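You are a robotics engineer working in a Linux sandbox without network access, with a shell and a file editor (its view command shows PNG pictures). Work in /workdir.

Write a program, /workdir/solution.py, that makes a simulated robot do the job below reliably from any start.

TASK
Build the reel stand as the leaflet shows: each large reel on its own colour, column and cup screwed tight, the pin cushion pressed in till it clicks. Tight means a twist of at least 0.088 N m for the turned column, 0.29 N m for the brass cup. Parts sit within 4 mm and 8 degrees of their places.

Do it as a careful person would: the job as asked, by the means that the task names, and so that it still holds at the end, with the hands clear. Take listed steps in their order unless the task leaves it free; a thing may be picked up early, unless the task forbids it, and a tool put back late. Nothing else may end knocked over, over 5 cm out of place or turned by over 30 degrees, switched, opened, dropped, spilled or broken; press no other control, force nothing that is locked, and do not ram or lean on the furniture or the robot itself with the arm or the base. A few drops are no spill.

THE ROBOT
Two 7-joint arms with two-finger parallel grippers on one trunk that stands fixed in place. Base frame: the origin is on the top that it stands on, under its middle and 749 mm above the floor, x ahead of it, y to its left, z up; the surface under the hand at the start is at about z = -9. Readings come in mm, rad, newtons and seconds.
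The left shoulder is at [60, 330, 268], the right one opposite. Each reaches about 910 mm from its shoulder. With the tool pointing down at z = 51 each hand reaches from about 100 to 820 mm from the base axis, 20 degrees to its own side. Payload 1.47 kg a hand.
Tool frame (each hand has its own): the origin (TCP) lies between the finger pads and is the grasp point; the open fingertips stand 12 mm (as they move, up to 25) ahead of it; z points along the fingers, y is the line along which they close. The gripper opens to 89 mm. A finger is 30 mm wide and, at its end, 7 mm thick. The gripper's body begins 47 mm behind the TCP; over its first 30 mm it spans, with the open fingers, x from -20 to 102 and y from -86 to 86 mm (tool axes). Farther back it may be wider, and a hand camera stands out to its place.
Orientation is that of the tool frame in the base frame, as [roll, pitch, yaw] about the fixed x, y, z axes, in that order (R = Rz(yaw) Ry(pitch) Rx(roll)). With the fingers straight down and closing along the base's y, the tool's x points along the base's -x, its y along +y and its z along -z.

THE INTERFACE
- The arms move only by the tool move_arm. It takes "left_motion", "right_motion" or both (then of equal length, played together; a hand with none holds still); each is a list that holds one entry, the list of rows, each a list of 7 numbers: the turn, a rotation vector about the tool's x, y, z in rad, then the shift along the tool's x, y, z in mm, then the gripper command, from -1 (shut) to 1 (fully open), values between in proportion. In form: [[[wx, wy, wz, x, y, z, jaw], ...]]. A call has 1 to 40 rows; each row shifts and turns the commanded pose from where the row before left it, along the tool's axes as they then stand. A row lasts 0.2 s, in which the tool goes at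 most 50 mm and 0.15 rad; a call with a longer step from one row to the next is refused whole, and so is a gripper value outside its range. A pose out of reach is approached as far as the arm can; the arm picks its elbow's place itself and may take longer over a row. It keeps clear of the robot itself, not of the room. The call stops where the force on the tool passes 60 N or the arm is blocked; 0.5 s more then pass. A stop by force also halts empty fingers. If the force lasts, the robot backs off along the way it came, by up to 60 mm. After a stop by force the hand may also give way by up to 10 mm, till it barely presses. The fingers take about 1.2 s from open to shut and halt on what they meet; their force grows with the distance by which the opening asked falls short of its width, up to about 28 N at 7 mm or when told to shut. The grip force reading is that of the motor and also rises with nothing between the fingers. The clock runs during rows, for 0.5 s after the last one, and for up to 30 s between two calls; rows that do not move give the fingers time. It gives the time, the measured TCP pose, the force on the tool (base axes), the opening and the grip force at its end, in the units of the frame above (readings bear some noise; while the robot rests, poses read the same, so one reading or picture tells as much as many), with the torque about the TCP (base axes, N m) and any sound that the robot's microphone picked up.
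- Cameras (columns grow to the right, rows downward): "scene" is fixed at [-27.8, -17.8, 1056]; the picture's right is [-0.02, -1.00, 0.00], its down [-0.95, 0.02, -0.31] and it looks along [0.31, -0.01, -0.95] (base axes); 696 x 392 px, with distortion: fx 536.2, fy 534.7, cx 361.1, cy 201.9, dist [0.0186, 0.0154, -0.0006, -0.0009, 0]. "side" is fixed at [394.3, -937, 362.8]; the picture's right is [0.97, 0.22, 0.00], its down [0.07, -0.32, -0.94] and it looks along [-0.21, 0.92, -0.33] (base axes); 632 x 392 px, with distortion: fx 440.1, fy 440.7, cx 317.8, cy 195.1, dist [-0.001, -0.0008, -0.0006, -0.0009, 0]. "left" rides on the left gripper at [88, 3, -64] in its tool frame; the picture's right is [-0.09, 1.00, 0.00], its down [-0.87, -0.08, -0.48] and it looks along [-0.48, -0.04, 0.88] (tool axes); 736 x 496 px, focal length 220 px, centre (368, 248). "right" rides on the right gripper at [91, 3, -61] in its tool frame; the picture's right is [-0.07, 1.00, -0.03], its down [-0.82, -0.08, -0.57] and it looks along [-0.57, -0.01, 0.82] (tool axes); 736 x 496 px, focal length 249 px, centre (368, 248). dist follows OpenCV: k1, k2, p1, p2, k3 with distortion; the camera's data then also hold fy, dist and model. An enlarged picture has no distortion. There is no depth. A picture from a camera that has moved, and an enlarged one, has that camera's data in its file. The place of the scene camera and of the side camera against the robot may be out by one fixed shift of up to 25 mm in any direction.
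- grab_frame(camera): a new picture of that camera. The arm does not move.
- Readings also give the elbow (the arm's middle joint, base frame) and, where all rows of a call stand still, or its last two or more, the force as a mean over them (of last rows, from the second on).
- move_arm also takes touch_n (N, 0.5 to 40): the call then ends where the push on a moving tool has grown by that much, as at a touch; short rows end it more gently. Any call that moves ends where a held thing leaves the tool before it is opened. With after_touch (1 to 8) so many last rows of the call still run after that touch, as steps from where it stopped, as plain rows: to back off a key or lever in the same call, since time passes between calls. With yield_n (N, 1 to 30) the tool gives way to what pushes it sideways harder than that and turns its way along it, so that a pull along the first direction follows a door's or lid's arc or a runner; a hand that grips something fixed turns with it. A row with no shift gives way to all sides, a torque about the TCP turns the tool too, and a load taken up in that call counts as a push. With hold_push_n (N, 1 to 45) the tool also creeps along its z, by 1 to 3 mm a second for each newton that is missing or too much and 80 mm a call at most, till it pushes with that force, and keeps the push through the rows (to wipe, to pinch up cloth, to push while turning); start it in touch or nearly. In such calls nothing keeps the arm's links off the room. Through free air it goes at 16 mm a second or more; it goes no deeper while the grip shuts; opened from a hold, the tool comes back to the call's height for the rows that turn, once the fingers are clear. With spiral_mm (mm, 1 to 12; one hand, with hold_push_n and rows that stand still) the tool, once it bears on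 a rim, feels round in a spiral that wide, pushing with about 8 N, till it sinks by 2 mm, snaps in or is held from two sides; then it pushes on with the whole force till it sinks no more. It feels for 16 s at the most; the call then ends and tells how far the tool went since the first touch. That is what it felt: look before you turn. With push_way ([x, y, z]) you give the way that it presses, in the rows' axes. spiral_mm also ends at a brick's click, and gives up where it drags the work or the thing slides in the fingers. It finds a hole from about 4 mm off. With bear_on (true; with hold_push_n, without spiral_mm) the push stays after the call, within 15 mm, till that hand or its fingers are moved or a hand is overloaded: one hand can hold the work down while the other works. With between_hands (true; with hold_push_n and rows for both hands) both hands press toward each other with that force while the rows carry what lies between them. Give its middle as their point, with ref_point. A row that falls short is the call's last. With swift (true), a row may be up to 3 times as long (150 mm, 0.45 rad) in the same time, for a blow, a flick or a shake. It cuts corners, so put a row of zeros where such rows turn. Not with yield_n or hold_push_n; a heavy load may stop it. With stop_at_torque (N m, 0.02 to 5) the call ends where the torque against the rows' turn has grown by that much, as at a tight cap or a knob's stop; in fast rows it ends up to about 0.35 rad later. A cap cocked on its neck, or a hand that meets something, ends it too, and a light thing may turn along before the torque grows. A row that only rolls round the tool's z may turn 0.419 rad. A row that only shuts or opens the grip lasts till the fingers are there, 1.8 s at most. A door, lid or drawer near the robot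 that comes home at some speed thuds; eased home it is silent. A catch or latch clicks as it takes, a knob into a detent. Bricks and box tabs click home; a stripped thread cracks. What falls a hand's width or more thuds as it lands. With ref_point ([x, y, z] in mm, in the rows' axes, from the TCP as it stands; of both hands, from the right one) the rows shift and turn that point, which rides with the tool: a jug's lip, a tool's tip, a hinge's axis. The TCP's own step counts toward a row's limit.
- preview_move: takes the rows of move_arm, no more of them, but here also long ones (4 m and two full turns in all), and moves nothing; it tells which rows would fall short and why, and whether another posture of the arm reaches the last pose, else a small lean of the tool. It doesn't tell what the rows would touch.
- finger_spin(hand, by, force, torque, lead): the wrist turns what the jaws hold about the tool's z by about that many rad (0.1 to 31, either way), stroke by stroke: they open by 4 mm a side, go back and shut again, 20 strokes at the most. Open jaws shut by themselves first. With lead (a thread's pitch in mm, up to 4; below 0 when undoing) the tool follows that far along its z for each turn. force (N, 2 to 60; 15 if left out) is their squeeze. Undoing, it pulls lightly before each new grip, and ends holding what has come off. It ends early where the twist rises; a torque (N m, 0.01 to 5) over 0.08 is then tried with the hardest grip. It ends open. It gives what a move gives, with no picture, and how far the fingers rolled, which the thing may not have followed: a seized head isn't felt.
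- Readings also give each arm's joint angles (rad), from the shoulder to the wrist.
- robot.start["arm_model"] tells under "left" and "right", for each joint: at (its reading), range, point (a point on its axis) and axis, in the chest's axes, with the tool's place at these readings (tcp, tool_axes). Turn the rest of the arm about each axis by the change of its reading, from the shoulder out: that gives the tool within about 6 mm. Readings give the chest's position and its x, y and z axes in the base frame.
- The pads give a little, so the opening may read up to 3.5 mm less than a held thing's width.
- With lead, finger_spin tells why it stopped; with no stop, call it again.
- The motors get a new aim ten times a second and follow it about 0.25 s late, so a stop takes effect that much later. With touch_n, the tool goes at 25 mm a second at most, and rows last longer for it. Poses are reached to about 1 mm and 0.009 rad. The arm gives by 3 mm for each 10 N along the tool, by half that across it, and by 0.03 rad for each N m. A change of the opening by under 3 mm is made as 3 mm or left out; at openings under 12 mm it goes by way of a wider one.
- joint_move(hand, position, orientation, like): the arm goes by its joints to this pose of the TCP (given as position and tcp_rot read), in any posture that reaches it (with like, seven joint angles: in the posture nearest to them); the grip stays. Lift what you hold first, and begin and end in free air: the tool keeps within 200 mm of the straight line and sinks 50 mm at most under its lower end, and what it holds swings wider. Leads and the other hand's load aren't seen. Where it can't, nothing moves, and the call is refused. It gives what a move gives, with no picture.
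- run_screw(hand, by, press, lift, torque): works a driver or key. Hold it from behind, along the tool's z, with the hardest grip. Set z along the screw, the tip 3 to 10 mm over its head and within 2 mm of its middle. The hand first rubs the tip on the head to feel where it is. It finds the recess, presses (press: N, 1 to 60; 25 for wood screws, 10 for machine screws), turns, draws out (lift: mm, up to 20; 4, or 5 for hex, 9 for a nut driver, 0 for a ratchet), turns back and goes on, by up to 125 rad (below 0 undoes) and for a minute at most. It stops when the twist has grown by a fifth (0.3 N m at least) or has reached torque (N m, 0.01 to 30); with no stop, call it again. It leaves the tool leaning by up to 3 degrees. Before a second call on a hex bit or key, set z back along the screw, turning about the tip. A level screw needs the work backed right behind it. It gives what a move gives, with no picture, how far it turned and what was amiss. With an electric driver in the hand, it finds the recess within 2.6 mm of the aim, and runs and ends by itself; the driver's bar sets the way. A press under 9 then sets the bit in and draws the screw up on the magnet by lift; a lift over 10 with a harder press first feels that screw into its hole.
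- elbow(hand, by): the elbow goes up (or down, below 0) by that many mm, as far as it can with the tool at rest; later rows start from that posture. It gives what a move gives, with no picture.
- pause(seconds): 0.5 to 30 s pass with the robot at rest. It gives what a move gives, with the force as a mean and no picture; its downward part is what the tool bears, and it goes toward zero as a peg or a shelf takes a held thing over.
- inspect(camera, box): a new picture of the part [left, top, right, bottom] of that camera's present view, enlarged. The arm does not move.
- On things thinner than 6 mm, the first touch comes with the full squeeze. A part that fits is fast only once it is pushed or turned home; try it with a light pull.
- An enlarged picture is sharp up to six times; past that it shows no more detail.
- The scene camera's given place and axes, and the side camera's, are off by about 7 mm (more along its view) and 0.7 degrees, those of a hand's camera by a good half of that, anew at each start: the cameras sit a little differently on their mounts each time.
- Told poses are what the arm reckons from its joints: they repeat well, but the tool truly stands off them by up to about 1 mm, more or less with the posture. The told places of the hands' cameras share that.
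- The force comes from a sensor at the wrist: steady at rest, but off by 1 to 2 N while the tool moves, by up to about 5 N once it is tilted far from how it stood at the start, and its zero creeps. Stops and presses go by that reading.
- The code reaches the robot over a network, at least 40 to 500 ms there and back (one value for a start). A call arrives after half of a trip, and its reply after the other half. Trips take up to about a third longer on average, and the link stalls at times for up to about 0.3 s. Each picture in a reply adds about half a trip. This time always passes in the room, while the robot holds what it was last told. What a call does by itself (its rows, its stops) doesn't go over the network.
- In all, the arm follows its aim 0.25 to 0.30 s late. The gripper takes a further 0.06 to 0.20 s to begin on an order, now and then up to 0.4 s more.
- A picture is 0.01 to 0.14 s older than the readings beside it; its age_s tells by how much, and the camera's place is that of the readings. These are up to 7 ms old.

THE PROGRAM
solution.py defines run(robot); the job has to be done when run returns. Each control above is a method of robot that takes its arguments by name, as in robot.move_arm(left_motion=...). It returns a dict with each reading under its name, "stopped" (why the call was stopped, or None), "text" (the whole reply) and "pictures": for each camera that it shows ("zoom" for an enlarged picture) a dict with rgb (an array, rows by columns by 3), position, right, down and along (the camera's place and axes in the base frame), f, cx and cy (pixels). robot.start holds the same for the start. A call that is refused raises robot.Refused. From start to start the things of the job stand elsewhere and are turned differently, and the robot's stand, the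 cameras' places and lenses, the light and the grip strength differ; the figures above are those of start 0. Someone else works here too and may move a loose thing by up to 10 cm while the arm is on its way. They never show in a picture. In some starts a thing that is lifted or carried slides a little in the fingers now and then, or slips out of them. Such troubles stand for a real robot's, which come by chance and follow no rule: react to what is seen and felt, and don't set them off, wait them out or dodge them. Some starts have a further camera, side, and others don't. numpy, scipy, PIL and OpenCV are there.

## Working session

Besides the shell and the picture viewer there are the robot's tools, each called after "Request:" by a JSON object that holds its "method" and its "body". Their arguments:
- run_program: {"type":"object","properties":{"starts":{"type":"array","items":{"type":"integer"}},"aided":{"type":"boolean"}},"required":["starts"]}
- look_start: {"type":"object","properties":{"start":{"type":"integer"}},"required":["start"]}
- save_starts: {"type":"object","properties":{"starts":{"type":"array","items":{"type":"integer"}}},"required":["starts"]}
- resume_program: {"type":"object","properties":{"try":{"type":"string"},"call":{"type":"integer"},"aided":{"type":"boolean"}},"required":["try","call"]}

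Start 0 reads:
time: 0.0
left_position: [460.4, 48.5, 246.4]
left_tcp_rot: [-3.141, 0.0, -3.141]
left_force: [0.0, 0.0, 0.0]
left_ft_torque: [0.0, 0.0, 0.0]
left_opening: 88.9
left_finger_force: 0.0
left_joint angles: [0.438, 0.054, 0.178, 1.923, -0.01, 1.162, -2.52]
left_elbow: [116.9, 293.2, 557.8]
right_position: [351.3, -300.8, 342.3]
right_tcp_rot: [3.141, 0.002, -3.14]
right_force: [0.0, 0.0, 0.0]
right_ft_torque: [0.0, 0.0, 0.0]
right_opening: 88.9
right_finger_force: 0.0
right_joint angles: [1.227, -0.93, -0.66, 2.231, -0.52, 1.705, -2.426]
right_elbow: [18.9, -539.1, 476.1]
chest position: [0.1, -0.2, 268.0]
chest axes: [[1.0, -0.0001, 0.0], [0.0001, 1.0, 0.0], [0.0, 0.0, 1.0]]
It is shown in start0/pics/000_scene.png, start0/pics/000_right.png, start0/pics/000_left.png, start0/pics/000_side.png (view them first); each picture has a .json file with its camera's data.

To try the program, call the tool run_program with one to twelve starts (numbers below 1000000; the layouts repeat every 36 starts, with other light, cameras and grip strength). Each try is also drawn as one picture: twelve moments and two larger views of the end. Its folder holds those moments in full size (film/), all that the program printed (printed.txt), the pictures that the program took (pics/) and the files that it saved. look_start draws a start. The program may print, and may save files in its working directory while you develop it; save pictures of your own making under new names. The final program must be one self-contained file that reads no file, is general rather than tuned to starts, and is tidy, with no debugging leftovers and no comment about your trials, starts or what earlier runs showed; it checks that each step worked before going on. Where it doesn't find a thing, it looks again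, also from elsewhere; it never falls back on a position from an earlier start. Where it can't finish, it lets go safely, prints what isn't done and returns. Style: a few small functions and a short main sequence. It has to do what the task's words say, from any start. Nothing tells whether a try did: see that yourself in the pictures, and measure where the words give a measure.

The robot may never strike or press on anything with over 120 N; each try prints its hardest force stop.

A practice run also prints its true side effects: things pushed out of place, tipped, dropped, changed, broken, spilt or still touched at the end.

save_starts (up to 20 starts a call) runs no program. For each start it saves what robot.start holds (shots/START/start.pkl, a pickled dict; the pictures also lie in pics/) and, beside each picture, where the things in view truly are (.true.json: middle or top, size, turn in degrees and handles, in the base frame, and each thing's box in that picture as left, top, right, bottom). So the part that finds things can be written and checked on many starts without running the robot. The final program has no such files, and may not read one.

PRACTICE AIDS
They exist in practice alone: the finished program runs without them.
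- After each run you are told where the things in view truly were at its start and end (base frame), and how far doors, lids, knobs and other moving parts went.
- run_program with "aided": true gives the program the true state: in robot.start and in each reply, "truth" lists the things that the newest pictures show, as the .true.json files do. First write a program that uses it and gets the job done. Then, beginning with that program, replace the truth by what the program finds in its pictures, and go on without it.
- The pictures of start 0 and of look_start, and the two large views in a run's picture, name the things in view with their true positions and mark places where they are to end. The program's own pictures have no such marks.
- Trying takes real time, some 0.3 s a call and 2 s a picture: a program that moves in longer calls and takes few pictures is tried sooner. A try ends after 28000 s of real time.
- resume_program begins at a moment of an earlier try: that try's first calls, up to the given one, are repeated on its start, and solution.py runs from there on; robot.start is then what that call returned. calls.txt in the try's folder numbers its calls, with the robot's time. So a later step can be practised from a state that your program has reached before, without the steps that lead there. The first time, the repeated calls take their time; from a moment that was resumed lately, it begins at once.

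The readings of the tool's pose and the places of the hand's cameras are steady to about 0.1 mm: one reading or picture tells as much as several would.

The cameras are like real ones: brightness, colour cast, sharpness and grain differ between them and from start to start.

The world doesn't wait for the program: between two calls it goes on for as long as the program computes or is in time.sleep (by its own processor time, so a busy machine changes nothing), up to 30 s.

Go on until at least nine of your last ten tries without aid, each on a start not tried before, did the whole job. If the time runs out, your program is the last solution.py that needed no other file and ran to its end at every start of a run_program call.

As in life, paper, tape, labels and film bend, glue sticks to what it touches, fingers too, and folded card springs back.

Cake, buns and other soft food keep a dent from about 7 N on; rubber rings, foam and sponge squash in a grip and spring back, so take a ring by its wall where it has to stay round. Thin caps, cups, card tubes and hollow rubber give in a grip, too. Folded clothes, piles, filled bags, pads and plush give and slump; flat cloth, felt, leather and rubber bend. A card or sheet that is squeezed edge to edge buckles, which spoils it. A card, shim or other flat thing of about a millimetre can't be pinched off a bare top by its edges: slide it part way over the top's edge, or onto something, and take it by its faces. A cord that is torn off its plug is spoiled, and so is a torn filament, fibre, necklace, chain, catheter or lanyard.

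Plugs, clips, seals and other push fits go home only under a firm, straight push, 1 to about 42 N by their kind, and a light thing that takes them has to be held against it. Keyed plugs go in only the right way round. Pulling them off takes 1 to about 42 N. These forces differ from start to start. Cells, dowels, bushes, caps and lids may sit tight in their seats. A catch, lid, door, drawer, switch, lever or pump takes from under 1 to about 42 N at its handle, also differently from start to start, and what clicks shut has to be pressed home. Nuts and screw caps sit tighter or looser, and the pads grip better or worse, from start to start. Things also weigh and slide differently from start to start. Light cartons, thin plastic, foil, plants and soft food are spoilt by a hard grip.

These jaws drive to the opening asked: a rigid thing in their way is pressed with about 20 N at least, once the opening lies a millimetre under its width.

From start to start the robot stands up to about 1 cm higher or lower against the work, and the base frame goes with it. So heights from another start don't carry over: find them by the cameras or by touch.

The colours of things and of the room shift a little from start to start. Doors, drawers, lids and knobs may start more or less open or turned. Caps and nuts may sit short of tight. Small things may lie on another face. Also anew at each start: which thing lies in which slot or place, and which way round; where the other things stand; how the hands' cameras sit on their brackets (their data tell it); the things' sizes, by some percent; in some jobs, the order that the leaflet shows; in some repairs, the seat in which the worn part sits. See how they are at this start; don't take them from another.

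```bash
cd /workdir && ls -laR . | head -50 && cat start0/pics/*.json
```

```text
.:
total 16
drwxr-xr-x  4 agent agent 4096 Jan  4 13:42 .
drwxr-xr-x 22 root  root  4096 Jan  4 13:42 ..
drwxr-xr-x  2 agent agent 4096 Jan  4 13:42 pics
drwxr-xr-x  3 agent agent 4096 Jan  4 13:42 start0

./pics:
total 8
drwxr-xr-x 2 agent agent 4096 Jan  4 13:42 .
drwxr-xr-x 4 agent agent 4096 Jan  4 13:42 ..

./start0:
total 12
drwxr-xr-x 3 agent agent 4096 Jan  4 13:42 .
drwxr-xr-x 4 agent agent 4096 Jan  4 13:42 ..
drwxr-xr-x 2 agent agent 4096 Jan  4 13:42 pics

./start0/pics:
total 1884
drwxr-xr-x 2 agent agent   4096 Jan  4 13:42 .
drwxr-xr-x 3 agent agent   4096 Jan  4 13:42 ..
-rw-r--r-- 1 agent agent    195 Jan  1  1970 000_left.json
-rw-r--r-- 1 agent agent 565222 Jan  1  1970 000_left.png
-rw-r--r-- 1 agent agent    197 Jan  1  1970 000_right.json
-rw-r--r-- 1 agent agent 541805 Jan  1  1970 000_right.png
-rw-r--r-- 1 agent agent    276 Jan  1  1970 000_scene.json
-rw-r--r-- 1 agent agent 423328 Jan  1  1970 000_scene.png
-rw-r--r-- 1 agent agent    273 Jan  1  1970 000_side.json
-rw-r--r-- 1 agent agent 366812 Jan  1  1970 000_side.png
{"position": [371.1, 51.7, 310.9], "right": [0.0877, 0.9961, 0.0038], "down": [0.8738, -0.0786, 0.4798], "along": [0.4783, -0.0388, -0.8774], "f": 219.9, "cx": 368.0, "cy": 248.0, "age_s": 0.026}{"position": [259.5, -298.8, 403.0], "right": [0.0666, 0.9972, 0.0344], "down": [0.8177, -0.0743, 0.5709], "along": [0.5718, -0.0099, -0.8203], "f": 248.8, "cx": 368.0, "cy": 248.0, "age_s": 0.041}{"position": [-27.8, -17.8, 1056.0], "right": [-0.0197, -0.9998, 0.0], "down": [-0.9503, 0.0187, -0.3107], "along": [0.3106, -0.0061, -0.9505], "f": 536.2, "cx": 361.1, "cy": 201.9, "fy": 534.7, "dist": [0.0186, 0.0154, -0.0006, -0.0009, 0], "model": "radial",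 "age_s": 0.016}{"position": [394.3, -937.0, 362.8], "right": [0.9749, 0.2226, 0.0], "down": [0.0738, -0.3232, -0.9435], "along": [-0.21, 0.9198, -0.3315], "f": 440.1, "cx": 317.8, "cy": 195.1, "fy": 440.7, "dist": [-0.001, -0.0008, -0.0006, -0.0009, 0], "model": "radial", "age_s": 0.038}
```

View /workdir/start0/pics/000_scene.png

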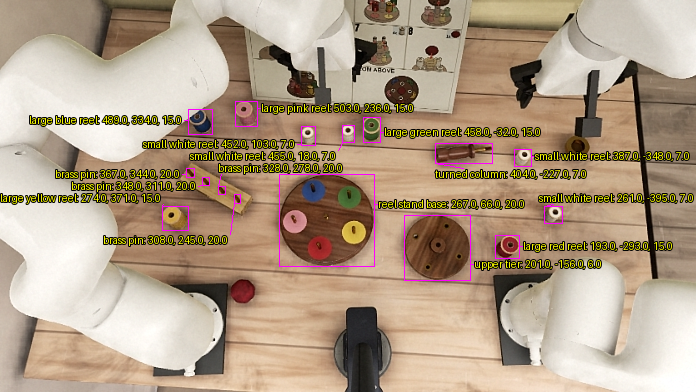

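View /workdir/start0/pics/000_right.png

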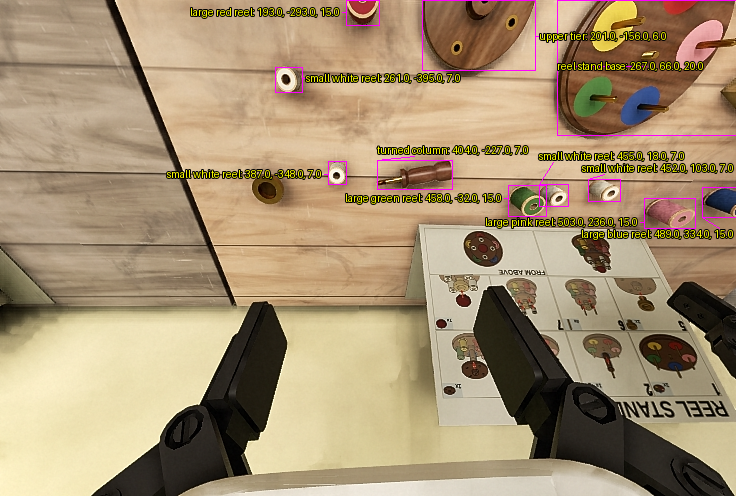

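View /workdir/start0/pics/000_left.png

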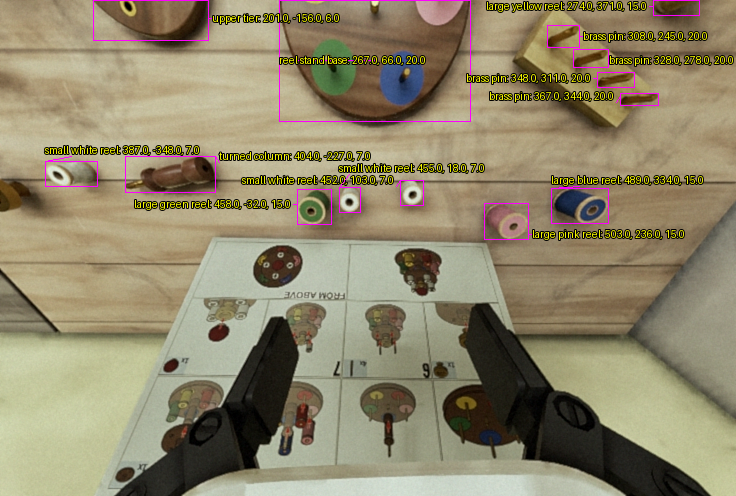

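View /workdir/start0/pics/000_side.png

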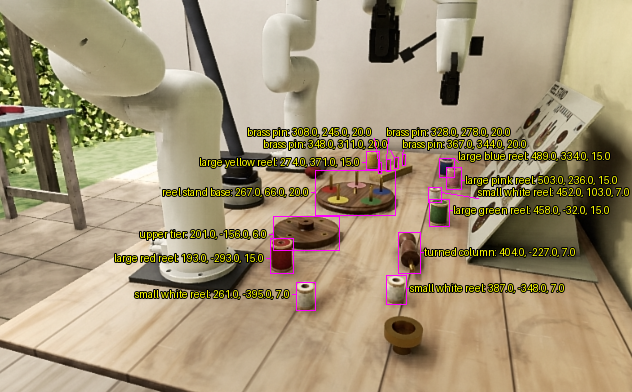

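Request:
{"method": "save_starts", "body": {"starts": [0,1,2,3,4,5,6,7,8,9,10,11,12,13,14,15,16,17]}}

```text
shots/0: start.pkl, pics/000_scene.true.json, pics/000_right.true.json, pics/000_left.true.json, pics/000_side.true.json
shots/1: start.pkl, pics/000_scene.true.json, pics/000_right.true.json, pics/000_left.true.json, pics/000_side.true.json
shots/2: start.pkl, pics/000_scene.true.json, pics/000_right.true.json, pics/000_left.true.json, pics/000_side.true.json
shots/3: start.pkl, pics/000_scene.true.json, pics/000_right.true.json, pics/000_left.true.json, pics/000_side.true.json
shots/4: start.pkl, pics/000_scene.true.json, pics/000_right.true.json, pics/000_left.true.json, pics/000_side.true.json
shots/5: start.pkl, pics/000_scene.true.json, pics/000_right.true.json, pics/000_left.true.json, pics/000_side.true.json
shots/6: start.pkl, pics/000_scene.true.json, pics/000_right.true.json, pics/000_left.true.json, pics/000_side.true.json
shots/7: start.pkl, pics/000_scene.true.json, pics/000_right.true.json, pics/000_left.true.json, pics/000_side.true.json
shots/8: start.pkl, pics/000_scene.true.json, pics/000_right.true.json, pics/000_left.true.json, pics/000_side.true.json
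shots/9: start.pkl, pics/000_scene.true.json, pics/000_right.true.json, pics/000_left.true.json, pics/000_side.true.json
shots/10: start.pkl, pics/000_scene.true.json, pics/000_right.true.json, pics/000_left.true.json, pics/000_side.true.json
shots/11: start.pkl, pics/000_scene.true.json, pics/000_right.true.json, pics/000_left.true.json, pics/000_side.true.json
shots/12: start.pkl, pics/000_scene.true.json, pics/000_right.true.json, pics/000_left.true.json, pics/000_side.true.json
shots/13: start.pkl, pics/000_scene.true.json, pics/000_right.true.json, pics/000_left.true.json, pics/000_side.true.json
shots/14: start.pkl, pics/000_scene.true.json, pics/000_right.true.json, pics/000_left.true.json, pics/000_side.true.json
shots/15: start.pkl, pics/000_scene.true.json, pics/000_right.true.json, pics/000_left.true.json, pics/000_side.true.json
shots/16: start.pkl, pics/000_scene.true.json, pics/000_right.true.json, pics/000_left.true.json, pics/000_side.true.json
shots/17: start.pkl, pics/000_scene.true.json, pics/000_right.true.json, pics/000_left.true.json, pics/000_side.true.json
```

```bash
cd /workdir && nproc && free -g && python3 -c "import sys,cv2,numpy,scipy;print(sys.version,cv2.__version__,numpy.__version__,scipy.__version__)"; pip list 2>/dev/null | head -50; ls -R shots | head -30; cat shots/0/pics/*scene*.true.json
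```

```text
2
               total        used        free      shared  buff/cache   available
Mem:               3           0           3           0           0           3
Swap:              0           0           0
3.13.15 (main, Aug  5 2026, 12:25:43) [GCC 15.3.0] 4.12.0 2.3.5 1.16.1
shots:
0
1
10
11
12
13
14
15
16
17
2
3
4
5
6
7
8
9

shots/0:
pics
start.pkl

shots/0/pics:
000_left.json
000_left.png
000_left.true.json
000_right.json
000_right.png
{"time_s": 0.0, "things": [{"name": "reel stand base", "centre": [267.0, 66.0, 20.0], "size": [192.0, 192.0, 58.0], "yaw": -102.0, "tilt": 0, "foot_top_z": [-9.0, 49.0], "box": [279, 174, 374, 266]}, {"name": "large red reel", "centre": [193.0, -293.0, 15.0], "size": [36.0, 35.0, 47.0], "yaw": 153.0, "tilt": 0, "foot_top_z": [-9.0, 38.0], "box": [495, 235, 519, 258]}, {"name": "large yellow reel", "centre": [274.0, 371.0, 15.0], "size": [36.0, 35.0, 47.0], "yaw": -127.0, "tilt": 0, "foot_top_z": [-9.0, 38.0], "box": [162, 206, 188, 230]}, {"name": "large green reel", "centre": [458.0, -32.0, 15.0], "size": [36.0, 35.0, 47.0], "yaw": 118.0, "tilt": 0, "foot_top_z": [-9.0, 38.0], "box": [363, 117, 380, 142]}, {"name": "large blue reel", "centre": [489.0, 334.0, 15.0], "size": [36.0, 35.0, 47.0], "yaw": -112.0, "tilt": 0, "foot_top_z": [-9.0, 38.0], "box": [188, 109, 212, 134]}, {"name": "large pink reel", "centre": [503.0, 236.0, 15.0], "size": [36.0, 35.0, 47.0], "yaw": 177.0, "tilt": 0, "foot_top_z": [-9.0, 38.0], "box": [235, 101, 257, 126]}, {"name": "upper tier", "centre": [201.0, -156.0, 6.0], "size": [130.0, 130.0, 30.0], "yaw": -28.0, "tilt": 0, "foot_top_z": [-9.0, 21.0], "box": [404, 215, 470, 280]}, {"name": "brass pin", "centre": [367.0, 344.0, 20.0], "size": [7.0, 7.0, 47.0], "yaw": -17.0, "tilt": 0, "foot_top_z":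 [-3.0, 44.0], "box": [186, 168, 194, 177]}, {"name": "small white reel", "centre": [387.0, -348.0, 7.0], "size": [27.0, 25.0, 32.0], "yaw": 5.0, "tilt": 0, "foot_top_z": [-9.0, 23.0], "box": [514, 149, 531, 166]}, {"name": "brass pin", "centre": [348.0, 311.0, 20.0], "size": [7.0, 7.0, 47.0], "yaw": -24.0, "tilt": 0, "foot_top_z": [-3.0, 44.0], "box": [202, 177, 209, 185]}, {"name": "small white reel", "centre": [452.0, 103.0, 7.0], "size": [27.0, 25.0, 32.0], "yaw": 27.0, "tilt": 0, "foot_top_z": [-9.0, 23.0], "box": [301, 126, 315, 145]}, {"name": "brass pin", "centre": [328.0, 278.0, 20.0], "size": [7.0, 7.0, 47.0], "yaw": -147.0, "tilt": 0, "foot_top_z": [-3.0, 44.0], "box": [218, 186, 225, 194]}, {"name": "small white reel", "centre": [261.0, -395.0, 7.0], "size": [27.0, 25.0, 32.0], "yaw": -173.0, "tilt": 0, "foot_top_z": [-9.0, 23.0], "box": [544, 206, 562, 223]}, {"name": "brass pin", "centre": [308.0, 245.0, 20.0], "size": [7.0, 7.0, 47.0], "yaw": -73.0, "tilt": 0, "foot_top_z": [-3.0, 44.0], "box": [234, 194, 240, 203]}, {"name": "small white reel", "centre": [455.0, 18.0, 7.0], "size": [27.0, 25.0, 32.0], "yaw": -172.0, "tilt": 0, "foot_top_z": [-9.0, 23.0], "box": [342, 125, 354, 142]}, {"name": "turned column", "centre": [404.0, -227.0, 7.0], "size": [32.0, 32.0, 117.0], "yaw": -83.0, "tilt": 90, "foot_top_z": [-9.0, 23.0], "box": [435, 143, 492, 163]}]}
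```

Request:
{"method": "save_starts", "body": {"starts": [18,19,20,21,22,23,24,25,26,27,28,29,30,31,32,33,34,35]}}

```text
shots/18: start.pkl, pics/000_scene.true.json, pics/000_right.true.json, pics/000_left.true.json, pics/000_side.true.json
shots/19: start.pkl, pics/000_scene.true.json, pics/000_right.true.json, pics/000_left.true.json, pics/000_side.true.json
shots/20: start.pkl, pics/000_scene.true.json, pics/000_right.true.json, pics/000_left.true.json, pics/000_side.true.json
shots/21: start.pkl, pics/000_scene.true.json, pics/000_right.true.json, pics/000_left.true.json, pics/000_side.true.json
shots/22: start.pkl, pics/000_scene.true.json, pics/000_right.true.json, pics/000_left.true.json, pics/000_side.true.json
shots/23: start.pkl, pics/000_scene.true.json, pics/000_right.true.json, pics/000_left.true.json, pics/000_side.true.json
shots/24: start.pkl, pics/000_scene.true.json, pics/000_right.true.json, pics/000_left.true.json, pics/000_side.true.json
shots/25: start.pkl, pics/000_scene.true.json, pics/000_right.true.json, pics/000_left.true.json, pics/000_side.true.json
shots/26: start.pkl, pics/000_scene.true.json, pics/000_right.true.json, pics/000_left.true.json, pics/000_side.true.json
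shots/27: start.pkl, pics/000_scene.true.json, pics/000_right.true.json, pics/000_left.true.json, pics/000_side.true.json
shots/28: start.pkl, pics/000_scene.true.json, pics/000_right.true.json, pics/000_left.true.json, pics/000_side.true.json
shots/29: start.pkl, pics/000_scene.true.json, pics/000_right.true.json, pics/000_left.true.json, pics/000_side.true.json
shots/30: start.pkl, pics/000_scene.true.json, pics/000_right.true.json, pics/000_left.true.json, pics/000_side.true.json
shots/31: start.pkl, pics/000_scene.true.json, pics/000_right.true.json, pics/000_left.true.json, pics/000_side.true.json
shots/32: start.pkl, pics/000_scene.true.json, pics/000_right.true.json, pics/000_left.true.json, pics/000_side.true.json
shots/33: start.pkl, pics/000_scene.true.json, pics/000_right.true.json, pics/000_left.true.json, pics/000_side.true.json
shots/34: start.pkl, pics/000_scene.true.json, pics/000_right.true.json, pics/000_left.true.json, pics/000_side.true.json
shots/35: start.pkl, pics/000_scene.true.json, pics/000_right.true.json, pics/000_left.true.json, pics/000_side.true.json
```

```bash
cd /workdir && cat > /tmp/a.py <<'E'
import pickle,json,glob,numpy as np
s=pickle.load(open('shots/0/start.pkl','rb'))
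for k,v in s.items():
    if k=='pictures':
        for c,p in v.items(): print(c,{a:(b if a!='rgb' else b.shape) for a,b in p.items()})
    else: print(k,':',v)
for i in range(4):
    th={}
    for f in glob.glob(f'shots/{i}/pics/*.true.json'):
        for t in json.load(open(f))['things']:
            t.pop('box'); th[(t['name'],tuple(t['centre']))]=t
    print(i)
    for k in sorted(th): print('  ',th[k])
E
python3 /tmp/a.py
```

```text
stopped : None
text : time: 0.0
left_position: [460.4, 48.5, 246.4]
left_tcp_rot: [-3.141, 0.0, -3.141]
left_force: [0.0, 0.0, 0.0]
left_ft_torque: [0.0, 0.0, 0.0]
left_opening: 88.9
left_finger_force: 0.0
left_joint angles: [0.438, 0.054, 0.178, 1.923, -0.01, 1.162, -2.52]
left_elbow: [116.9, 293.2, 557.8]
right_position: [351.3, -300.8, 342.3]
right_tcp_rot: [3.141, 0.002, -3.14]
right_force: [0.0, 0.0, 0.0]
right_ft_torque: [0.0, 0.0, 0.0]
right_opening: 88.9
right_finger_force: 0.0
right_joint angles: [1.227, -0.93, -0.66, 2.231, -0.52, 1.705, -2.426]
right_elbow: [18.9, -539.1, 476.1]
chest position: [0.1, -0.2, 268.0]
chest axes: [[1.0, -0.0001, 0.0], [0.0001, 1.0, 0.0], [0.0, 0.0, 1.0]]
time : 0.0
left_position : [460.4, 48.5, 246.4]
left_tcp_rot : [-3.141, 0.0, -3.141]
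left_force : [0.0, 0.0, 0.0]
left_ft_torque : [0.0, 0.0, 0.0]
left_opening : 88.9
left_finger_force : 0.0
left_joint angles : [0.438, 0.054, 0.178, 1.923, -0.01, 1.162, -2.52]
left_elbow : [116.9, 293.2, 557.8]
right_position : [351.3, -300.8, 342.3]
right_tcp_rot : [3.141, 0.002, -3.14]
right_force : [0.0, 0.0, 0.0]
right_ft_torque : [0.0, 0.0, 0.0]
right_opening : 88.9
right_finger_force : 0.0
right_joint angles : [1.227, -0.93, -0.66, 2.231, -0.52, 1.705, -2.426]
right_elbow : [18.9, -539.1, 476.1]
chest position : [0.1, -0.2, 268.0]
chest axes : [[1.0, -0.0001, 0.0], [0.0001, 1.0, 0.0], [0.0, 0.0, 1.0]]
scene {'position': array([ -27.8,  -17.8, 1056. ]), 'right': array([-0.0197, -0.9998,  0.    ]), 'down': array([-0.9503,  0.0187, -0.3107]), 'along': array([ 0.3106, -0.0061, -0.9505]), 'f': 536.2, 'cx': 361.1, 'cy': 201.9, 'fy': 534.7, 'dist': array([ 0.0186,  0.0154, -0.0006, -0.0009,  0.    ]), 'model': 'radial', 'age_s': 0.016, 'rgb': (392, 696, 3)}
right {'position': array([ 259.5, -298.8,  403. ]), 'right': array([0.0666, 0.9972, 0.0344]), 'down': array([ 0.8177, -0.0743,  0.5709]), 'along': array([ 0.5718, -0.0099, -0.8203]), 'f': 248.8, 'cx': 368.0, 'cy': 248.0, 'age_s': 0.041, 'rgb': (496, 736, 3)}
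left {'position': array([371.1,  51.7, 310.9]), 'right': array([0.0877, 0.9961, 0.0038]), 'down': array([ 0.8738, -0.0786,  0.4798]), 'along': array([ 0.4783, -0.0388, -0.8774]), 'f': 219.9, 'cx': 368.0, 'cy': 248.0, 'age_s': 0.026, 'rgb': (496, 736, 3)}
side {'position': array([ 394.3, -937. ,  362.8]), 'right': array([0.9749, 0.2226, 0.    ]), 'down': array([ 0.0738, -0.3232, -0.9435]), 'along': array([-0.21  ,  0.9198, -0.3315]), 'f': 440.1, 'cx': 317.8, 'cy': 195.1, 'fy': 440.7, 'dist': array([-0.001 , -0.0008, -0.0006, -0.0009,  0.    ]), 'model': 'radial', 'age_s': 0.038, 'rgb': (392, 632, 3)}
arm_model : {'left': {'at': [0.43843, 0.05498, 0.17872, 1.92423, -0.011, 1.16309, -2.51973], 'range': [[-3.05433, 3.05433], [-2.02458, 2.05949], [-3.05433, 3.05433], [-0.05236, 3.15905], [-3.05433, 3.05433], [-1.65806, 3.10669], [-3.05433, 3.05433]], 'point': [[60.0, 330.0, 0.0], [60.0, 330.0, 0.0], [74.6, 323.2, 292.6], [117.3, 292.8, 289.8], [398.5, 92.6, 225.2], [398.5, 92.6, 225.2], [460.3, 48.4, 128.2]], 'axis': [[0.0, 0.0, -1.0], [0.4245, 0.9054, 0.0], [-0.0497, 0.0233, -0.9985], [0.5784, 0.8157, -0.0098], [-0.7467, 0.5343, 0.3962], [0.582, 0.8132, 0.0004], [-0.0004, -0.0002, 1.0]], 'slides': [False, False, False, False, False, False, False], 'tcp': [460.4, 48.5, -21.6], 'tool_axes': [[-1.0, -0.0006, -0.0004], [-0.0006, 1.0, 0.0002], [0.0004, 0.0002, -1.0]]}, 'right': {'at': [1.22732, -0.93078, -0.65956, 2.23088, -0.51941, 1.70431, -2.42601], 'range': [[-3.05433, 3.05433], [-2.02458, 2.05949], [-3.05433, 3.05433], [-0.05236, 3.15905], [-3.05433, 3.05433], [-1.65806, 3.10669], [-3.05433, 3.05433]], 'point': [[60.0, -330.0, 0.0], [60.0, -330.0, 0.0], [-19.2, -551.3, 175.0], [19.5, -538.8, 208.3], [293.8, -350.7, 321.0], [293.8, -350.7, 321.0], [351.2, -300.7, 224.1]], 'axis':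 [[0.0, 0.0, 1.0], [-0.9416, 0.3368, 0.0], [-0.2702, -0.7552, 0.5972], [-0.6208, 0.6108, 0.4915], [0.747, 0.6511, 0.1345], [-0.657, 0.7539, -0.0004], [0.0013, 0.0006, -1.0]], 'slides': [False, False, False, False, False, False, False], 'tcp': [351.4, -300.7, 74.3], 'tool_axes': [[-1.0, -0.0012, -0.0013], [-0.0012, 1.0, 0.0006], [0.0013, 0.0006, -1.0]]}}Traceback (most recent call last):
  File "/tmp/a.py", line 11, in <module>
    t.pop('box'); th[(t['name'],tuple(t['centre']))]=t
    ~~~~~^^^^^^^
KeyError: 'box'
```

```bash
cd /workdir && cat > /tmp/a.py <<'E'
import pickle,json,glob,numpy as np
for i in range(4):
    th={}
    for f in glob.glob(f'shots/{i}/pics/*.true.json'):
        d=json.load(open(f))
        if set(d)-{'time_s','things'}: print(d.keys())
        for t in d['things']:
            t.pop('box',0); th[(t['name'],tuple(t.get('centre',[])))]=t
    print(i)
    for k in sorted(th): print('  ',th[k])
E
python3 /tmp/a.py
cat > /tmp/m.py <<'E'
import pickle,cv2,numpy as np
for j in range(0,36,6):
    ims=[]
    for i in range(j,j+6):
        s=pickle.load(open(f'/workdir/shots/{i}/start.pkl','rb'))
        im=s['pictures']['scene']['rgb'][:,:,::-1].copy()
        print(i,list(s['pictures']),im.shape,s['pictures']['scene']['position'],s['pictures']['scene']['f'],s['pictures']['left']['f'],s['pictures']['right']['f'],s['left_position'],s['right_position'])
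        im=cv2.resize(im,(696,392))
        cv2.putText(im,str(i),(10,30),0,1,(0,0,255),2)
        ims.append(im)
    cv2.imwrite(f'/tmp/m{j}.png',np.vstack([np.hstack(ims[k:k+2]) for k in (0,2,4)]))
E
python3 /tmp/m.py
```

```text
0
   {'name': 'brass pin', 'centre': [308.0, 245.0, 20.0], 'size': [7.0, 7.0, 47.0], 'yaw': -73.0, 'tilt': 0, 'foot_top_z': [-3.0, 44.0]}
   {'name': 'brass pin', 'centre': [328.0, 278.0, 20.0], 'size': [7.0, 7.0, 47.0], 'yaw': -147.0, 'tilt': 0, 'foot_top_z': [-3.0, 44.0]}
   {'name': 'brass pin', 'centre': [348.0, 311.0, 20.0], 'size': [7.0, 7.0, 47.0], 'yaw': -24.0, 'tilt': 0, 'foot_top_z': [-3.0, 44.0]}
   {'name': 'brass pin', 'centre': [367.0, 344.0, 20.0], 'size': [7.0, 7.0, 47.0], 'yaw': -17.0, 'tilt': 0, 'foot_top_z': [-3.0, 44.0]}
   {'name': 'large blue reel', 'centre': [489.0, 334.0, 15.0], 'size': [36.0, 35.0, 47.0], 'yaw': -112.0, 'tilt': 0, 'foot_top_z': [-9.0, 38.0]}
   {'name': 'large green reel', 'centre': [458.0, -32.0, 15.0], 'size': [36.0, 35.0, 47.0], 'yaw': 118.0, 'tilt': 0, 'foot_top_z': [-9.0, 38.0]}
   {'name': 'large pink reel', 'centre': [503.0, 236.0, 15.0], 'size': [36.0, 35.0, 47.0], 'yaw': 177.0, 'tilt': 0, 'foot_top_z': [-9.0, 38.0]}
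   {'name': 'large red reel', 'centre': [193.0, -293.0, 15.0], 'size': [36.0, 35.0, 47.0], 'yaw': 153.0, 'tilt': 0, 'foot_top_z': [-9.0, 38.0]}
   {'name': 'large yellow reel', 'centre': [274.0, 371.0, 15.0], 'size': [36.0, 35.0, 47.0], 'yaw': -127.0, 'tilt': 0, 'foot_top_z': [-9.0, 38.0]}
   {'name': 'reel stand base', 'centre': [267.0, 66.0, 20.0], 'size': [192.0, 192.0, 58.0], 'yaw': -102.0, 'tilt': 0, 'foot_top_z': [-9.0, 49.0]}
   {'name': 'small white reel', 'centre': [261.0, -395.0, 7.0], 'size': [27.0, 25.0, 32.0], 'yaw': -173.0, 'tilt': 0, 'foot_top_z': [-9.0, 23.0]}
   {'name': 'small white reel', 'centre': [387.0, -348.0, 7.0], 'size': [27.0, 25.0, 32.0], 'yaw': 5.0, 'tilt': 0, 'foot_top_z': [-9.0, 23.0]}
   {'name': 'small white reel', 'centre': [452.0, 103.0, 7.0], 'size': [27.0, 25.0, 32.0], 'yaw': 27.0, 'tilt': 0, 'foot_top_z': [-9.0, 23.0]}
   {'name': 'small white reel', 'centre': [455.0, 18.0, 7.0], 'size': [27.0, 25.0, 32.0], 'yaw': -172.0, 'tilt': 0, 'foot_top_z': [-9.0, 23.0]}
   {'name': 'turned column', 'centre': [404.0, -227.0, 7.0], 'size': [32.0, 32.0, 117.0], 'yaw': -83.0, 'tilt': 90, 'foot_top_z': [-9.0, 23.0]}
   {'name': 'upper tier', 'centre': [201.0, -156.0, 6.0], 'size': [130.0, 130.0, 30.0], 'yaw': -28.0, 'tilt': 0, 'foot_top_z': [-9.0, 21.0]}
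1
   {'name': 'brass pin', 'centre': [346.0, -237.0, 26.0], 'size': [7.0, 7.0, 44.0], 'yaw': -83.0, 'tilt': 0, 'foot_top_z': [4.0, 47.0]}
   {'name': 'brass pin', 'centre': [349.0, -202.0, 26.0], 'size': [7.0, 7.0, 44.0], 'yaw': -52.0, 'tilt': 0, 'foot_top_z': [4.0, 47.0]}
   {'name': 'brass pin', 'centre': [353.0, -166.0, 26.0], 'size': [7.0, 7.0, 44.0], 'yaw': 51.0, 'tilt': 0, 'foot_top_z': [4.0, 47.0]}
   {'name': 'brass pin', 'centre': [356.0, -130.0, 26.0], 'size': [7.0, 7.0, 44.0], 'yaw': 123.0, 'tilt': 0, 'foot_top_z': [4.0, 47.0]}
   {'name': 'large blue reel', 'centre': [234.0, -312.0, 21.0], 'size': [34.0, 32.0, 44.0], 'yaw': 30.0, 'tilt': 0, 'foot_top_z': [-1.0, 42.0]}
   {'name': 'large green reel', 'centre': [215.0, 270.0, 21.0], 'size': [34.0, 32.0, 44.0], 'yaw': -167.0, 'tilt': 0, 'foot_top_z': [-1.0, 42.0]}
   {'name': 'large pink reel', 'centre': [415.0, -208.0, 21.0], 'size': [34.0, 32.0, 44.0], 'yaw': -103.0, 'tilt': 0, 'foot_top_z': [-1.0, 42.0]}
   {'name': 'large red reel', 'centre': [309.0, 188.0, 21.0], 'size': [34.0, 32.0, 44.0], 'yaw': 174.0, 'tilt': 0, 'foot_top_z': [-1.0, 42.0]}
   {'name': 'large yellow reel', 'centre': [429.0, 146.0, 21.0], 'size': [34.0, 32.0, 44.0], 'yaw': 77.0, 'tilt': 0, 'foot_top_z': [-1.0, 42.0]}
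   {'name': 'reel stand base', 'centre': [262.0, 64.0, 26.0], 'size': [179.0, 179.0, 54.0], 'yaw': -85.0, 'tilt': 0, 'foot_top_z': [-1.0, 52.0]}
   {'name': 'small white reel', 'centre': [125.0, 208.0, 14.0], 'size': [25.0, 24.0, 30.0], 'yaw': 73.0, 'tilt': 0, 'foot_top_z': [-1.0, 29.0]}
   {'name': 'small white reel', 'centre': [132.0, 9.0, 14.0], 'size': [25.0, 24.0, 30.0], 'yaw': 16.0, 'tilt': 0, 'foot_top_z': [-1.0, 29.0]}
   {'name': 'small white reel', 'centre': [300.0, 319.0, 14.0], 'size': [25.0, 24.0, 30.0], 'yaw': -141.0, 'tilt': 0, 'foot_top_z': [-1.0, 29.0]}
   {'name': 'small white reel', 'centre': [333.0, -312.0, 14.0], 'size': [25.0, 24.0, 30.0], 'yaw': 2.0, 'tilt': 0, 'foot_top_z': [-1.0, 29.0]}
   {'name': 'turned column', 'centre': [409.0, 7.0, 14.0], 'size': [30.0, 30.0, 110.0], 'yaw': 49.0, 'tilt': 90, 'foot_top_z': [-1.0, 29.0]}
   {'name': 'upper tier', 'centre': [222.0, -111.0, 13.0], 'size': [122.0, 122.0, 28.0], 'yaw': 107.0, 'tilt': 0, 'foot_top_z': [-1.0, 27.0]}
2
   {'name': 'brass pin', 'centre': [393.0, -22.0, 24.0], 'size': [7.0, 7.0, 43.0], 'yaw': -32.0, 'tilt': 0, 'foot_top_z': [3.0, 45.0]}
   {'name': 'brass pin', 'centre': [395.0, -57.0, 24.0], 'size': [7.0, 7.0, 43.0], 'yaw': -139.0, 'tilt': 0, 'foot_top_z': [3.0, 45.0]}
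   {'name': 'brass pin', 'centre': [397.0, -91.0, 24.0], 'size': [7.0, 7.0, 43.0], 'yaw': 10.0, 'tilt': 0, 'foot_top_z': [3.0, 45.0]}
   {'name': 'brass pin', 'centre': [398.0, -126.0, 24.0], 'size': [7.0, 7.0, 43.0], 'yaw': -36.0, 'tilt': 0, 'foot_top_z': [3.0, 45.0]}
   {'name': 'large blue reel', 'centre': [382.0, -208.0, 19.0], 'size': [33.0, 31.0, 43.0], 'yaw': 113.0, 'tilt': 0, 'foot_top_z': [-2.0, 41.0]}
   {'name': 'large green reel', 'centre': [215.0, 575.0, 19.0], 'size': [33.0, 31.0, 43.0], 'yaw': 105.0, 'tilt': 0, 'foot_top_z': [-2.0, 41.0]}
   {'name': 'large pink reel', 'centre': [199.0, 42.0, 19.0], 'size': [33.0, 31.0, 43.0], 'yaw': -16.0, 'tilt': 0, 'foot_top_z': [-2.0, 41.0]}
   {'name': 'large red reel', 'centre': [232.0, -325.0, 19.0], 'size': [33.0, 31.0, 43.0], 'yaw': -26.0, 'tilt': 0, 'foot_top_z': [-2.0, 41.0]}
   {'name': 'large yellow reel', 'centre': [253.0, 253.0, 19.0], 'size': [33.0, 31.0, 43.0], 'yaw': 17.0, 'tilt': 0, 'foot_top_z': [-2.0, 41.0]}
   {'name': 'reel stand base', 'centre': [377.0, 119.0, 24.0], 'size': [174.0, 174.0, 52.0], 'yaw': -167.0, 'tilt': 0, 'foot_top_z': [-2.0, 50.0]}
   {'name': 'small white reel', 'centre': [194.0, 160.0, 13.0], 'size': [24.0, 23.0, 29.0], 'yaw': 140.0, 'tilt': 0, 'foot_top_z': [-2.0, 27.0]}
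   {'name': 'small white reel', 'centre': [230.0, 427.0, 13.0], 'size': [24.0, 23.0, 29.0], 'yaw': 141.0, 'tilt': 0, 'foot_top_z': [-2.0, 27.0]}
   {'name': 'small white reel', 'centre': [335.0, -23.0, 13.0], 'size': [24.0, 23.0, 29.0], 'yaw': 134.0, 'tilt': 0, 'foot_top_z': [-2.0, 27.0]}
   {'name': 'small white reel', 'centre': [342.0, -178.0, 13.0], 'size': [24.0, 23.0, 29.0], 'yaw': -15.0, 'tilt': 0, 'foot_top_z': [-2.0, 27.0]}
   {'name': 'turned column', 'centre': [360.0, 306.0, 13.0], 'size': [29.0, 29.0, 106.0], 'yaw': -143.0, 'tilt': 90, 'foot_top_z': [-2.0, 27.0]}
   {'name': 'upper tier', 'centre': [231.0, -99.0, 12.0], 'size': [118.0, 118.0, 27.0], 'yaw': -127.0, 'tilt': 0, 'foot_top_z': [-2.0, 25.0]}
3
   {'name': 'brass pin', 'centre': [279.0, 259.0, 18.0], 'size': [7.0, 7.0, 44.0], 'yaw': -32.0, 'tilt': 0, 'foot_top_z': [-4.0, 40.0]}
   {'name': 'brass pin', 'centre': [291.0, 293.0, 18.0], 'size': [7.0, 7.0, 44.0], 'yaw': 141.0, 'tilt': 0, 'foot_top_z': [-4.0, 40.0]}
   {'name': 'brass pin', 'centre': [304.0, 327.0, 18.0], 'size': [7.0, 7.0, 44.0], 'yaw': 147.0, 'tilt': 0, 'foot_top_z': [-4.0, 40.0]}
   {'name': 'brass pin', 'centre': [316.0, 361.0, 18.0], 'size': [7.0, 7.0, 44.0], 'yaw': -136.0, 'tilt': 0, 'foot_top_z': [-4.0, 40.0]}
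   {'name': 'large blue reel', 'centre': [234.0, 221.0, 13.0], 'size': [34.0, 32.0, 44.0], 'yaw': -176.0, 'tilt': 0, 'foot_top_z': [-9.0, 35.0]}
   {'name': 'large green reel', 'centre': [402.0, -413.0, 13.0], 'size': [34.0, 32.0, 44.0], 'yaw': -14.0, 'tilt': 0, 'foot_top_z': [-9.0, 35.0]}
   {'name': 'large pink reel', 'centre': [466.0, 58.0, 13.0], 'size': [34.0, 32.0, 44.0], 'yaw': -23.0, 'tilt': 0, 'foot_top_z': [-9.0, 35.0]}
   {'name': 'large red reel', 'centre': [467.0, -102.0, 13.0], 'size': [34.0, 32.0, 44.0], 'yaw': 49.0, 'tilt': 0, 'foot_top_z': [-9.0, 35.0]}
   {'name': 'large yellow reel', 'centre': [150.0, 39.0, 13.0], 'size': [34.0, 32.0, 44.0], 'yaw': 128.0, 'tilt': 0, 'foot_top_z': [-9.0, 35.0]}
   {'name': 'reel stand base', 'centre': [309.0, -6.0, 18.0], 'size': [181.0, 181.0, 54.0], 'yaw': -93.0, 'tilt': 0, 'foot_top_z': [-9.0, 45.0]}
   {'name': 'small white reel', 'centre': [265.0, 148.0, 6.0], 'size': [25.0, 24.0, 30.0], 'yaw': 137.0, 'tilt': 0, 'foot_top_z': [-9.0, 21.0]}
   {'name': 'small white reel', 'centre': [333.0, -155.0, 6.0], 'size': [25.0, 24.0, 30.0], 'yaw': -128.0, 'tilt': 0, 'foot_top_z': [-9.0, 21.0]}
   {'name': 'small white reel', 'centre': [414.0, -308.0, 6.0], 'size': [25.0, 24.0, 30.0], 'yaw': -154.0, 'tilt': 0, 'foot_top_z': [-9.0, 21.0]}
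   {'name': 'small white reel', 'centre': [451.0, -44.0, 6.0], 'size': [25.0, 24.0, 30.0], 'yaw': 27.0, 'tilt': 0, 'foot_top_z': [-9.0, 21.0]}
   {'name': 'turned column', 'centre': [406.0, -183.0, 6.0], 'size': [30.0, 30.0, 110.0], 'yaw': 80.0, 'tilt': 90, 'foot_top_z': [-9.0, 21.0]}
   {'name': 'upper tier', 'centre': [229.0, -303.0, 5.0], 'size': [123.0, 123.0, 28.0], 'yaw': -4.0, 'tilt': 0, 'foot_top_z': [-9.0, 19.0]}
0 ['scene', 'right', 'left', 'side'] (392, 696, 3) [ -27.8  -17.8 1056. ] 536.2 219.9 248.8 [460.4, 48.5, 246.4] [351.3, -300.8, 342.3]
1 ['scene', 'right', 'left', 'side'] (392, 696, 3) [ 301.2 -562.   768.9] 515.0 225.4 219.8 [381.1, 262.6, 332.5] [458.8, -63.9, 240.3]
2 ['scene', 'right', 'left', 'side'] (392, 696, 3) [  73.8 -375.3  924.1] 541.6 243.8 225.2 [444.5, 128.5, 267.0] [418.5, -198.2, 284.8]
3 ['scene', 'right', 'left', 'side'] (392, 696, 3) [ 252.1 -645.9  806.4] 475.9 216.7 219.9 [411.6, 210.9, 259.2] [475.2, -121.8, 280.8]
4 ['scene', 'right', 'left', 'side'] (392, 696, 3) [ 391.1 -581.9  629.9] 449.5 232.1 240.7 [83.2, 623.0, 248.4] [462.1, -18.5, 240.2]
5 ['scene', 'right', 'left', 'side'] (392, 696, 3) [ 527.8 -970.8  973.4] 536.2 213.5 255.1 [366.7, 282.4, 322.1] [461.8, -30.8, 317.5]
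6 ['scene', 'right', 'left', 'side'] (392, 696, 3) [613.  459.3 858.4] 439.5 227.0 206.6 [342.4, 190.4, 338.6] [435.5, -154.9, 238.9]
7 ['scene', 'right', 'left', 'side'] (392, 696, 3) [-56.7 278.3 855.2] 398.9 224.6 222.7 [459.4, 55.8, 243.0] [417.6, -486.3, 270.1]
8 ['scene', 'right', 'left', 'side'] (392, 696, 3) [ 676.3 -458.1  836.8] 426.5 237.6 247.2 [428.5, 174.2, 301.5] [359.9, -154.4, 334.1]
9 ['scene', 'right', 'left', 'side'] (392, 696, 3) [-85.6   7.1 756. ] 252.5 246.3 222.9 [387.1, 253.4, 284.8] [459.1, -59.8, 256.9]
10 ['scene', 'right', 'left', 'side'] (392, 696, 3) [ 520.9 -756.4 1064.4] 525.6 214.5 240.6 [372.1, 275.7, 333.4] [389.0, -43.5, 295.3]
11 ['scene', 'right', 'left', 'side'] (392, 696, 3) [603.6 440.4 830.1] 412.9 212.5 225.8 [357.3, 159.6, 331.5] [463.1, -253.8, 251.6]
12 ['scene', 'right', 'left', 'side'] (392, 696, 3) [ 390.4 -926.6 1071.1] 508.9 202.3 204.2 [483.9, 426.2, 281.6] [461.9, -25.1, 272.9]
13 ['scene', 'right', 'left', 'side'] (392, 696, 3) [ -16.  -291.8  908. ] 425.0 237.8 219.5 [441.3, 138.8, 269.1] [410.9, -212.7, 295.4]
14 ['scene', 'right', 'left', 'side'] (392, 696, 3) [ 597.5 -624.7  779.2] 362.8 203.2 235.6 [427.7, 274.2, 296.6] [362.0, -148.7, 330.6]
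15 ['scene', 'right', 'left', 'side'] (392, 696, 3) [ 121.2 -685.8  668.6] 514.8 205.6 237.6 [412.1, 441.2, 323.7] [462.5, 6.3, 310.2]
16 ['scene', 'right', 'left', 'side'] (392, 696, 3) [  112.4 -1143.1   827.5] 536.2 238.8 232.3 [462.7, -8.4, 285.7] [446.7, -459.4, 247.6]
17 ['scene', 'right', 'left', 'side'] (392, 696, 3) [ 622.1 -598.8  789.1] 409.1 230.5 215.1 [462.1, 411.7, 232.3] [447.5, -119.0, 237.4]
18 ['scene', 'right', 'left', 'side'] (392, 696, 3) [ 324.4 -615.2  738.1] 492.4 238.4 229.4 [418.7, 261.0, 282.9] [384.4, -74.8, 292.2]
19 ['scene', 'right', 'left', 'side'] (392, 696, 3) [ 487.  -648.   689.4] 413.2 242.0 235.9 [419.5, 482.9, 322.9] [460.8, 39.5, 269.5]
20 ['scene', 'right', 'left', 'side'] (392, 696, 3) [-42.3 544.6 847. ] 520.4 228.0 232.3 [439.9, 303.3, 260.3] [459.5, -54.1, 238.4]
21 ['scene', 'right', 'left', 'side'] (392, 696, 3) [ 388.4 -735.5  714.9] 415.8 246.1 227.4 [373.0, 119.1, 337.4] [366.8, -137.7, 332.2]
22 ['scene', 'right', 'left', 'side'] (392, 696, 3) [ 253.3 -689.6  755.1] 466.8 250.5 211.5 [442.6, 135.2, 272.7] [430.2, -170.4, 290.3]
23 ['scene', 'right', 'left', 'side'] (392, 696, 3) [ 641.2 -656.2  596.3] 440.1 203.2 227.2 [411.6, 211.8, 292.2] [450.7, -103.7, 261.8]
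24 ['scene', 'right', 'left', 'side'] (392, 696, 3) [  36.8  -17.3 1067.6] 429.6 218.8 248.7 [458.4, -61.8, 216.0] [408.5, -493.1, 253.4]
25 ['scene', 'right', 'left', 'side'] (392, 696, 3) [ 623.5 -714.4  691.1] 426.9 247.8 211.2 [463.1, -1.8, 292.8] [446.2, -460.3, 268.2]
26 ['scene', 'right', 'left', 'side'] (392, 696, 3) [-127.4 -301.9  872. ] 479.7 205.3 215.4 [416.6, 282.5, 329.9] [372.9, -119.9, 313.4]
27 ['scene', 'right', 'left', 'side'] (392, 696, 3) [ 672.6 -949.6  775.9] 530.9 212.2 207.7 [452.4, 454.2, 273.8] [461.5, -33.1, 274.3]
28 ['scene', 'right', 'left', 'side'] (392, 696, 3) [-85.   13.7 757.1] 267.5 234.4 254.1 [379.8, 264.7, 292.5] [383.3, -78.8, 338.5]
29 ['scene', 'right', 'left', 'side'] (392, 696, 3) [ 469.7 -639.2  747. ] 439.5 233.5 235.8 [440.0, 142.3, 285.4] [364.4, -142.6, 336.1]
30 ['scene', 'right', 'left', 'side'] (392, 696, 3) [ 341.6 -882.2  760. ] 383.5 207.1 243.2 [507.2, 25.7, 253.5] [430.9, -503.8, 342.3]
31 ['scene', 'right', 'left', 'side'] (392, 696, 3) [ 523.9 -458.3  917.9] 502.8 239.0 221.4 [456.8, 449.4, 258.9] [457.1, 70.0, 269.2]
32 ['scene', 'right', 'left', 'side'] (392, 696, 3) [-221.2 -626.9 1013.6] 541.6 244.5 213.3 [371.1, 125.2, 340.9] [435.4, -271.8, 290.8]
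33 ['scene', 'right', 'left', 'side'] (392, 696, 3) [-281.1  372.7  803.4] 380.6 254.1 221.5 [357.9, 158.8, 347.2] [389.7, -249.7, 287.1]
34 ['scene', 'right', 'left', 'side'] (392, 696, 3) [ -75.5 -471.1  806. ] 455.4 245.6 243.0 [447.9, 114.8, 285.5] [403.4, -315.3, 302.5]
35 ['scene', 'right', 'left', 'side'] (392, 696, 3) [  369.2 -1055.5   897.7] 530.9 244.9 250.1 [536.8, 38.5, 268.8] [459.1, -404.3, 325.1]
```

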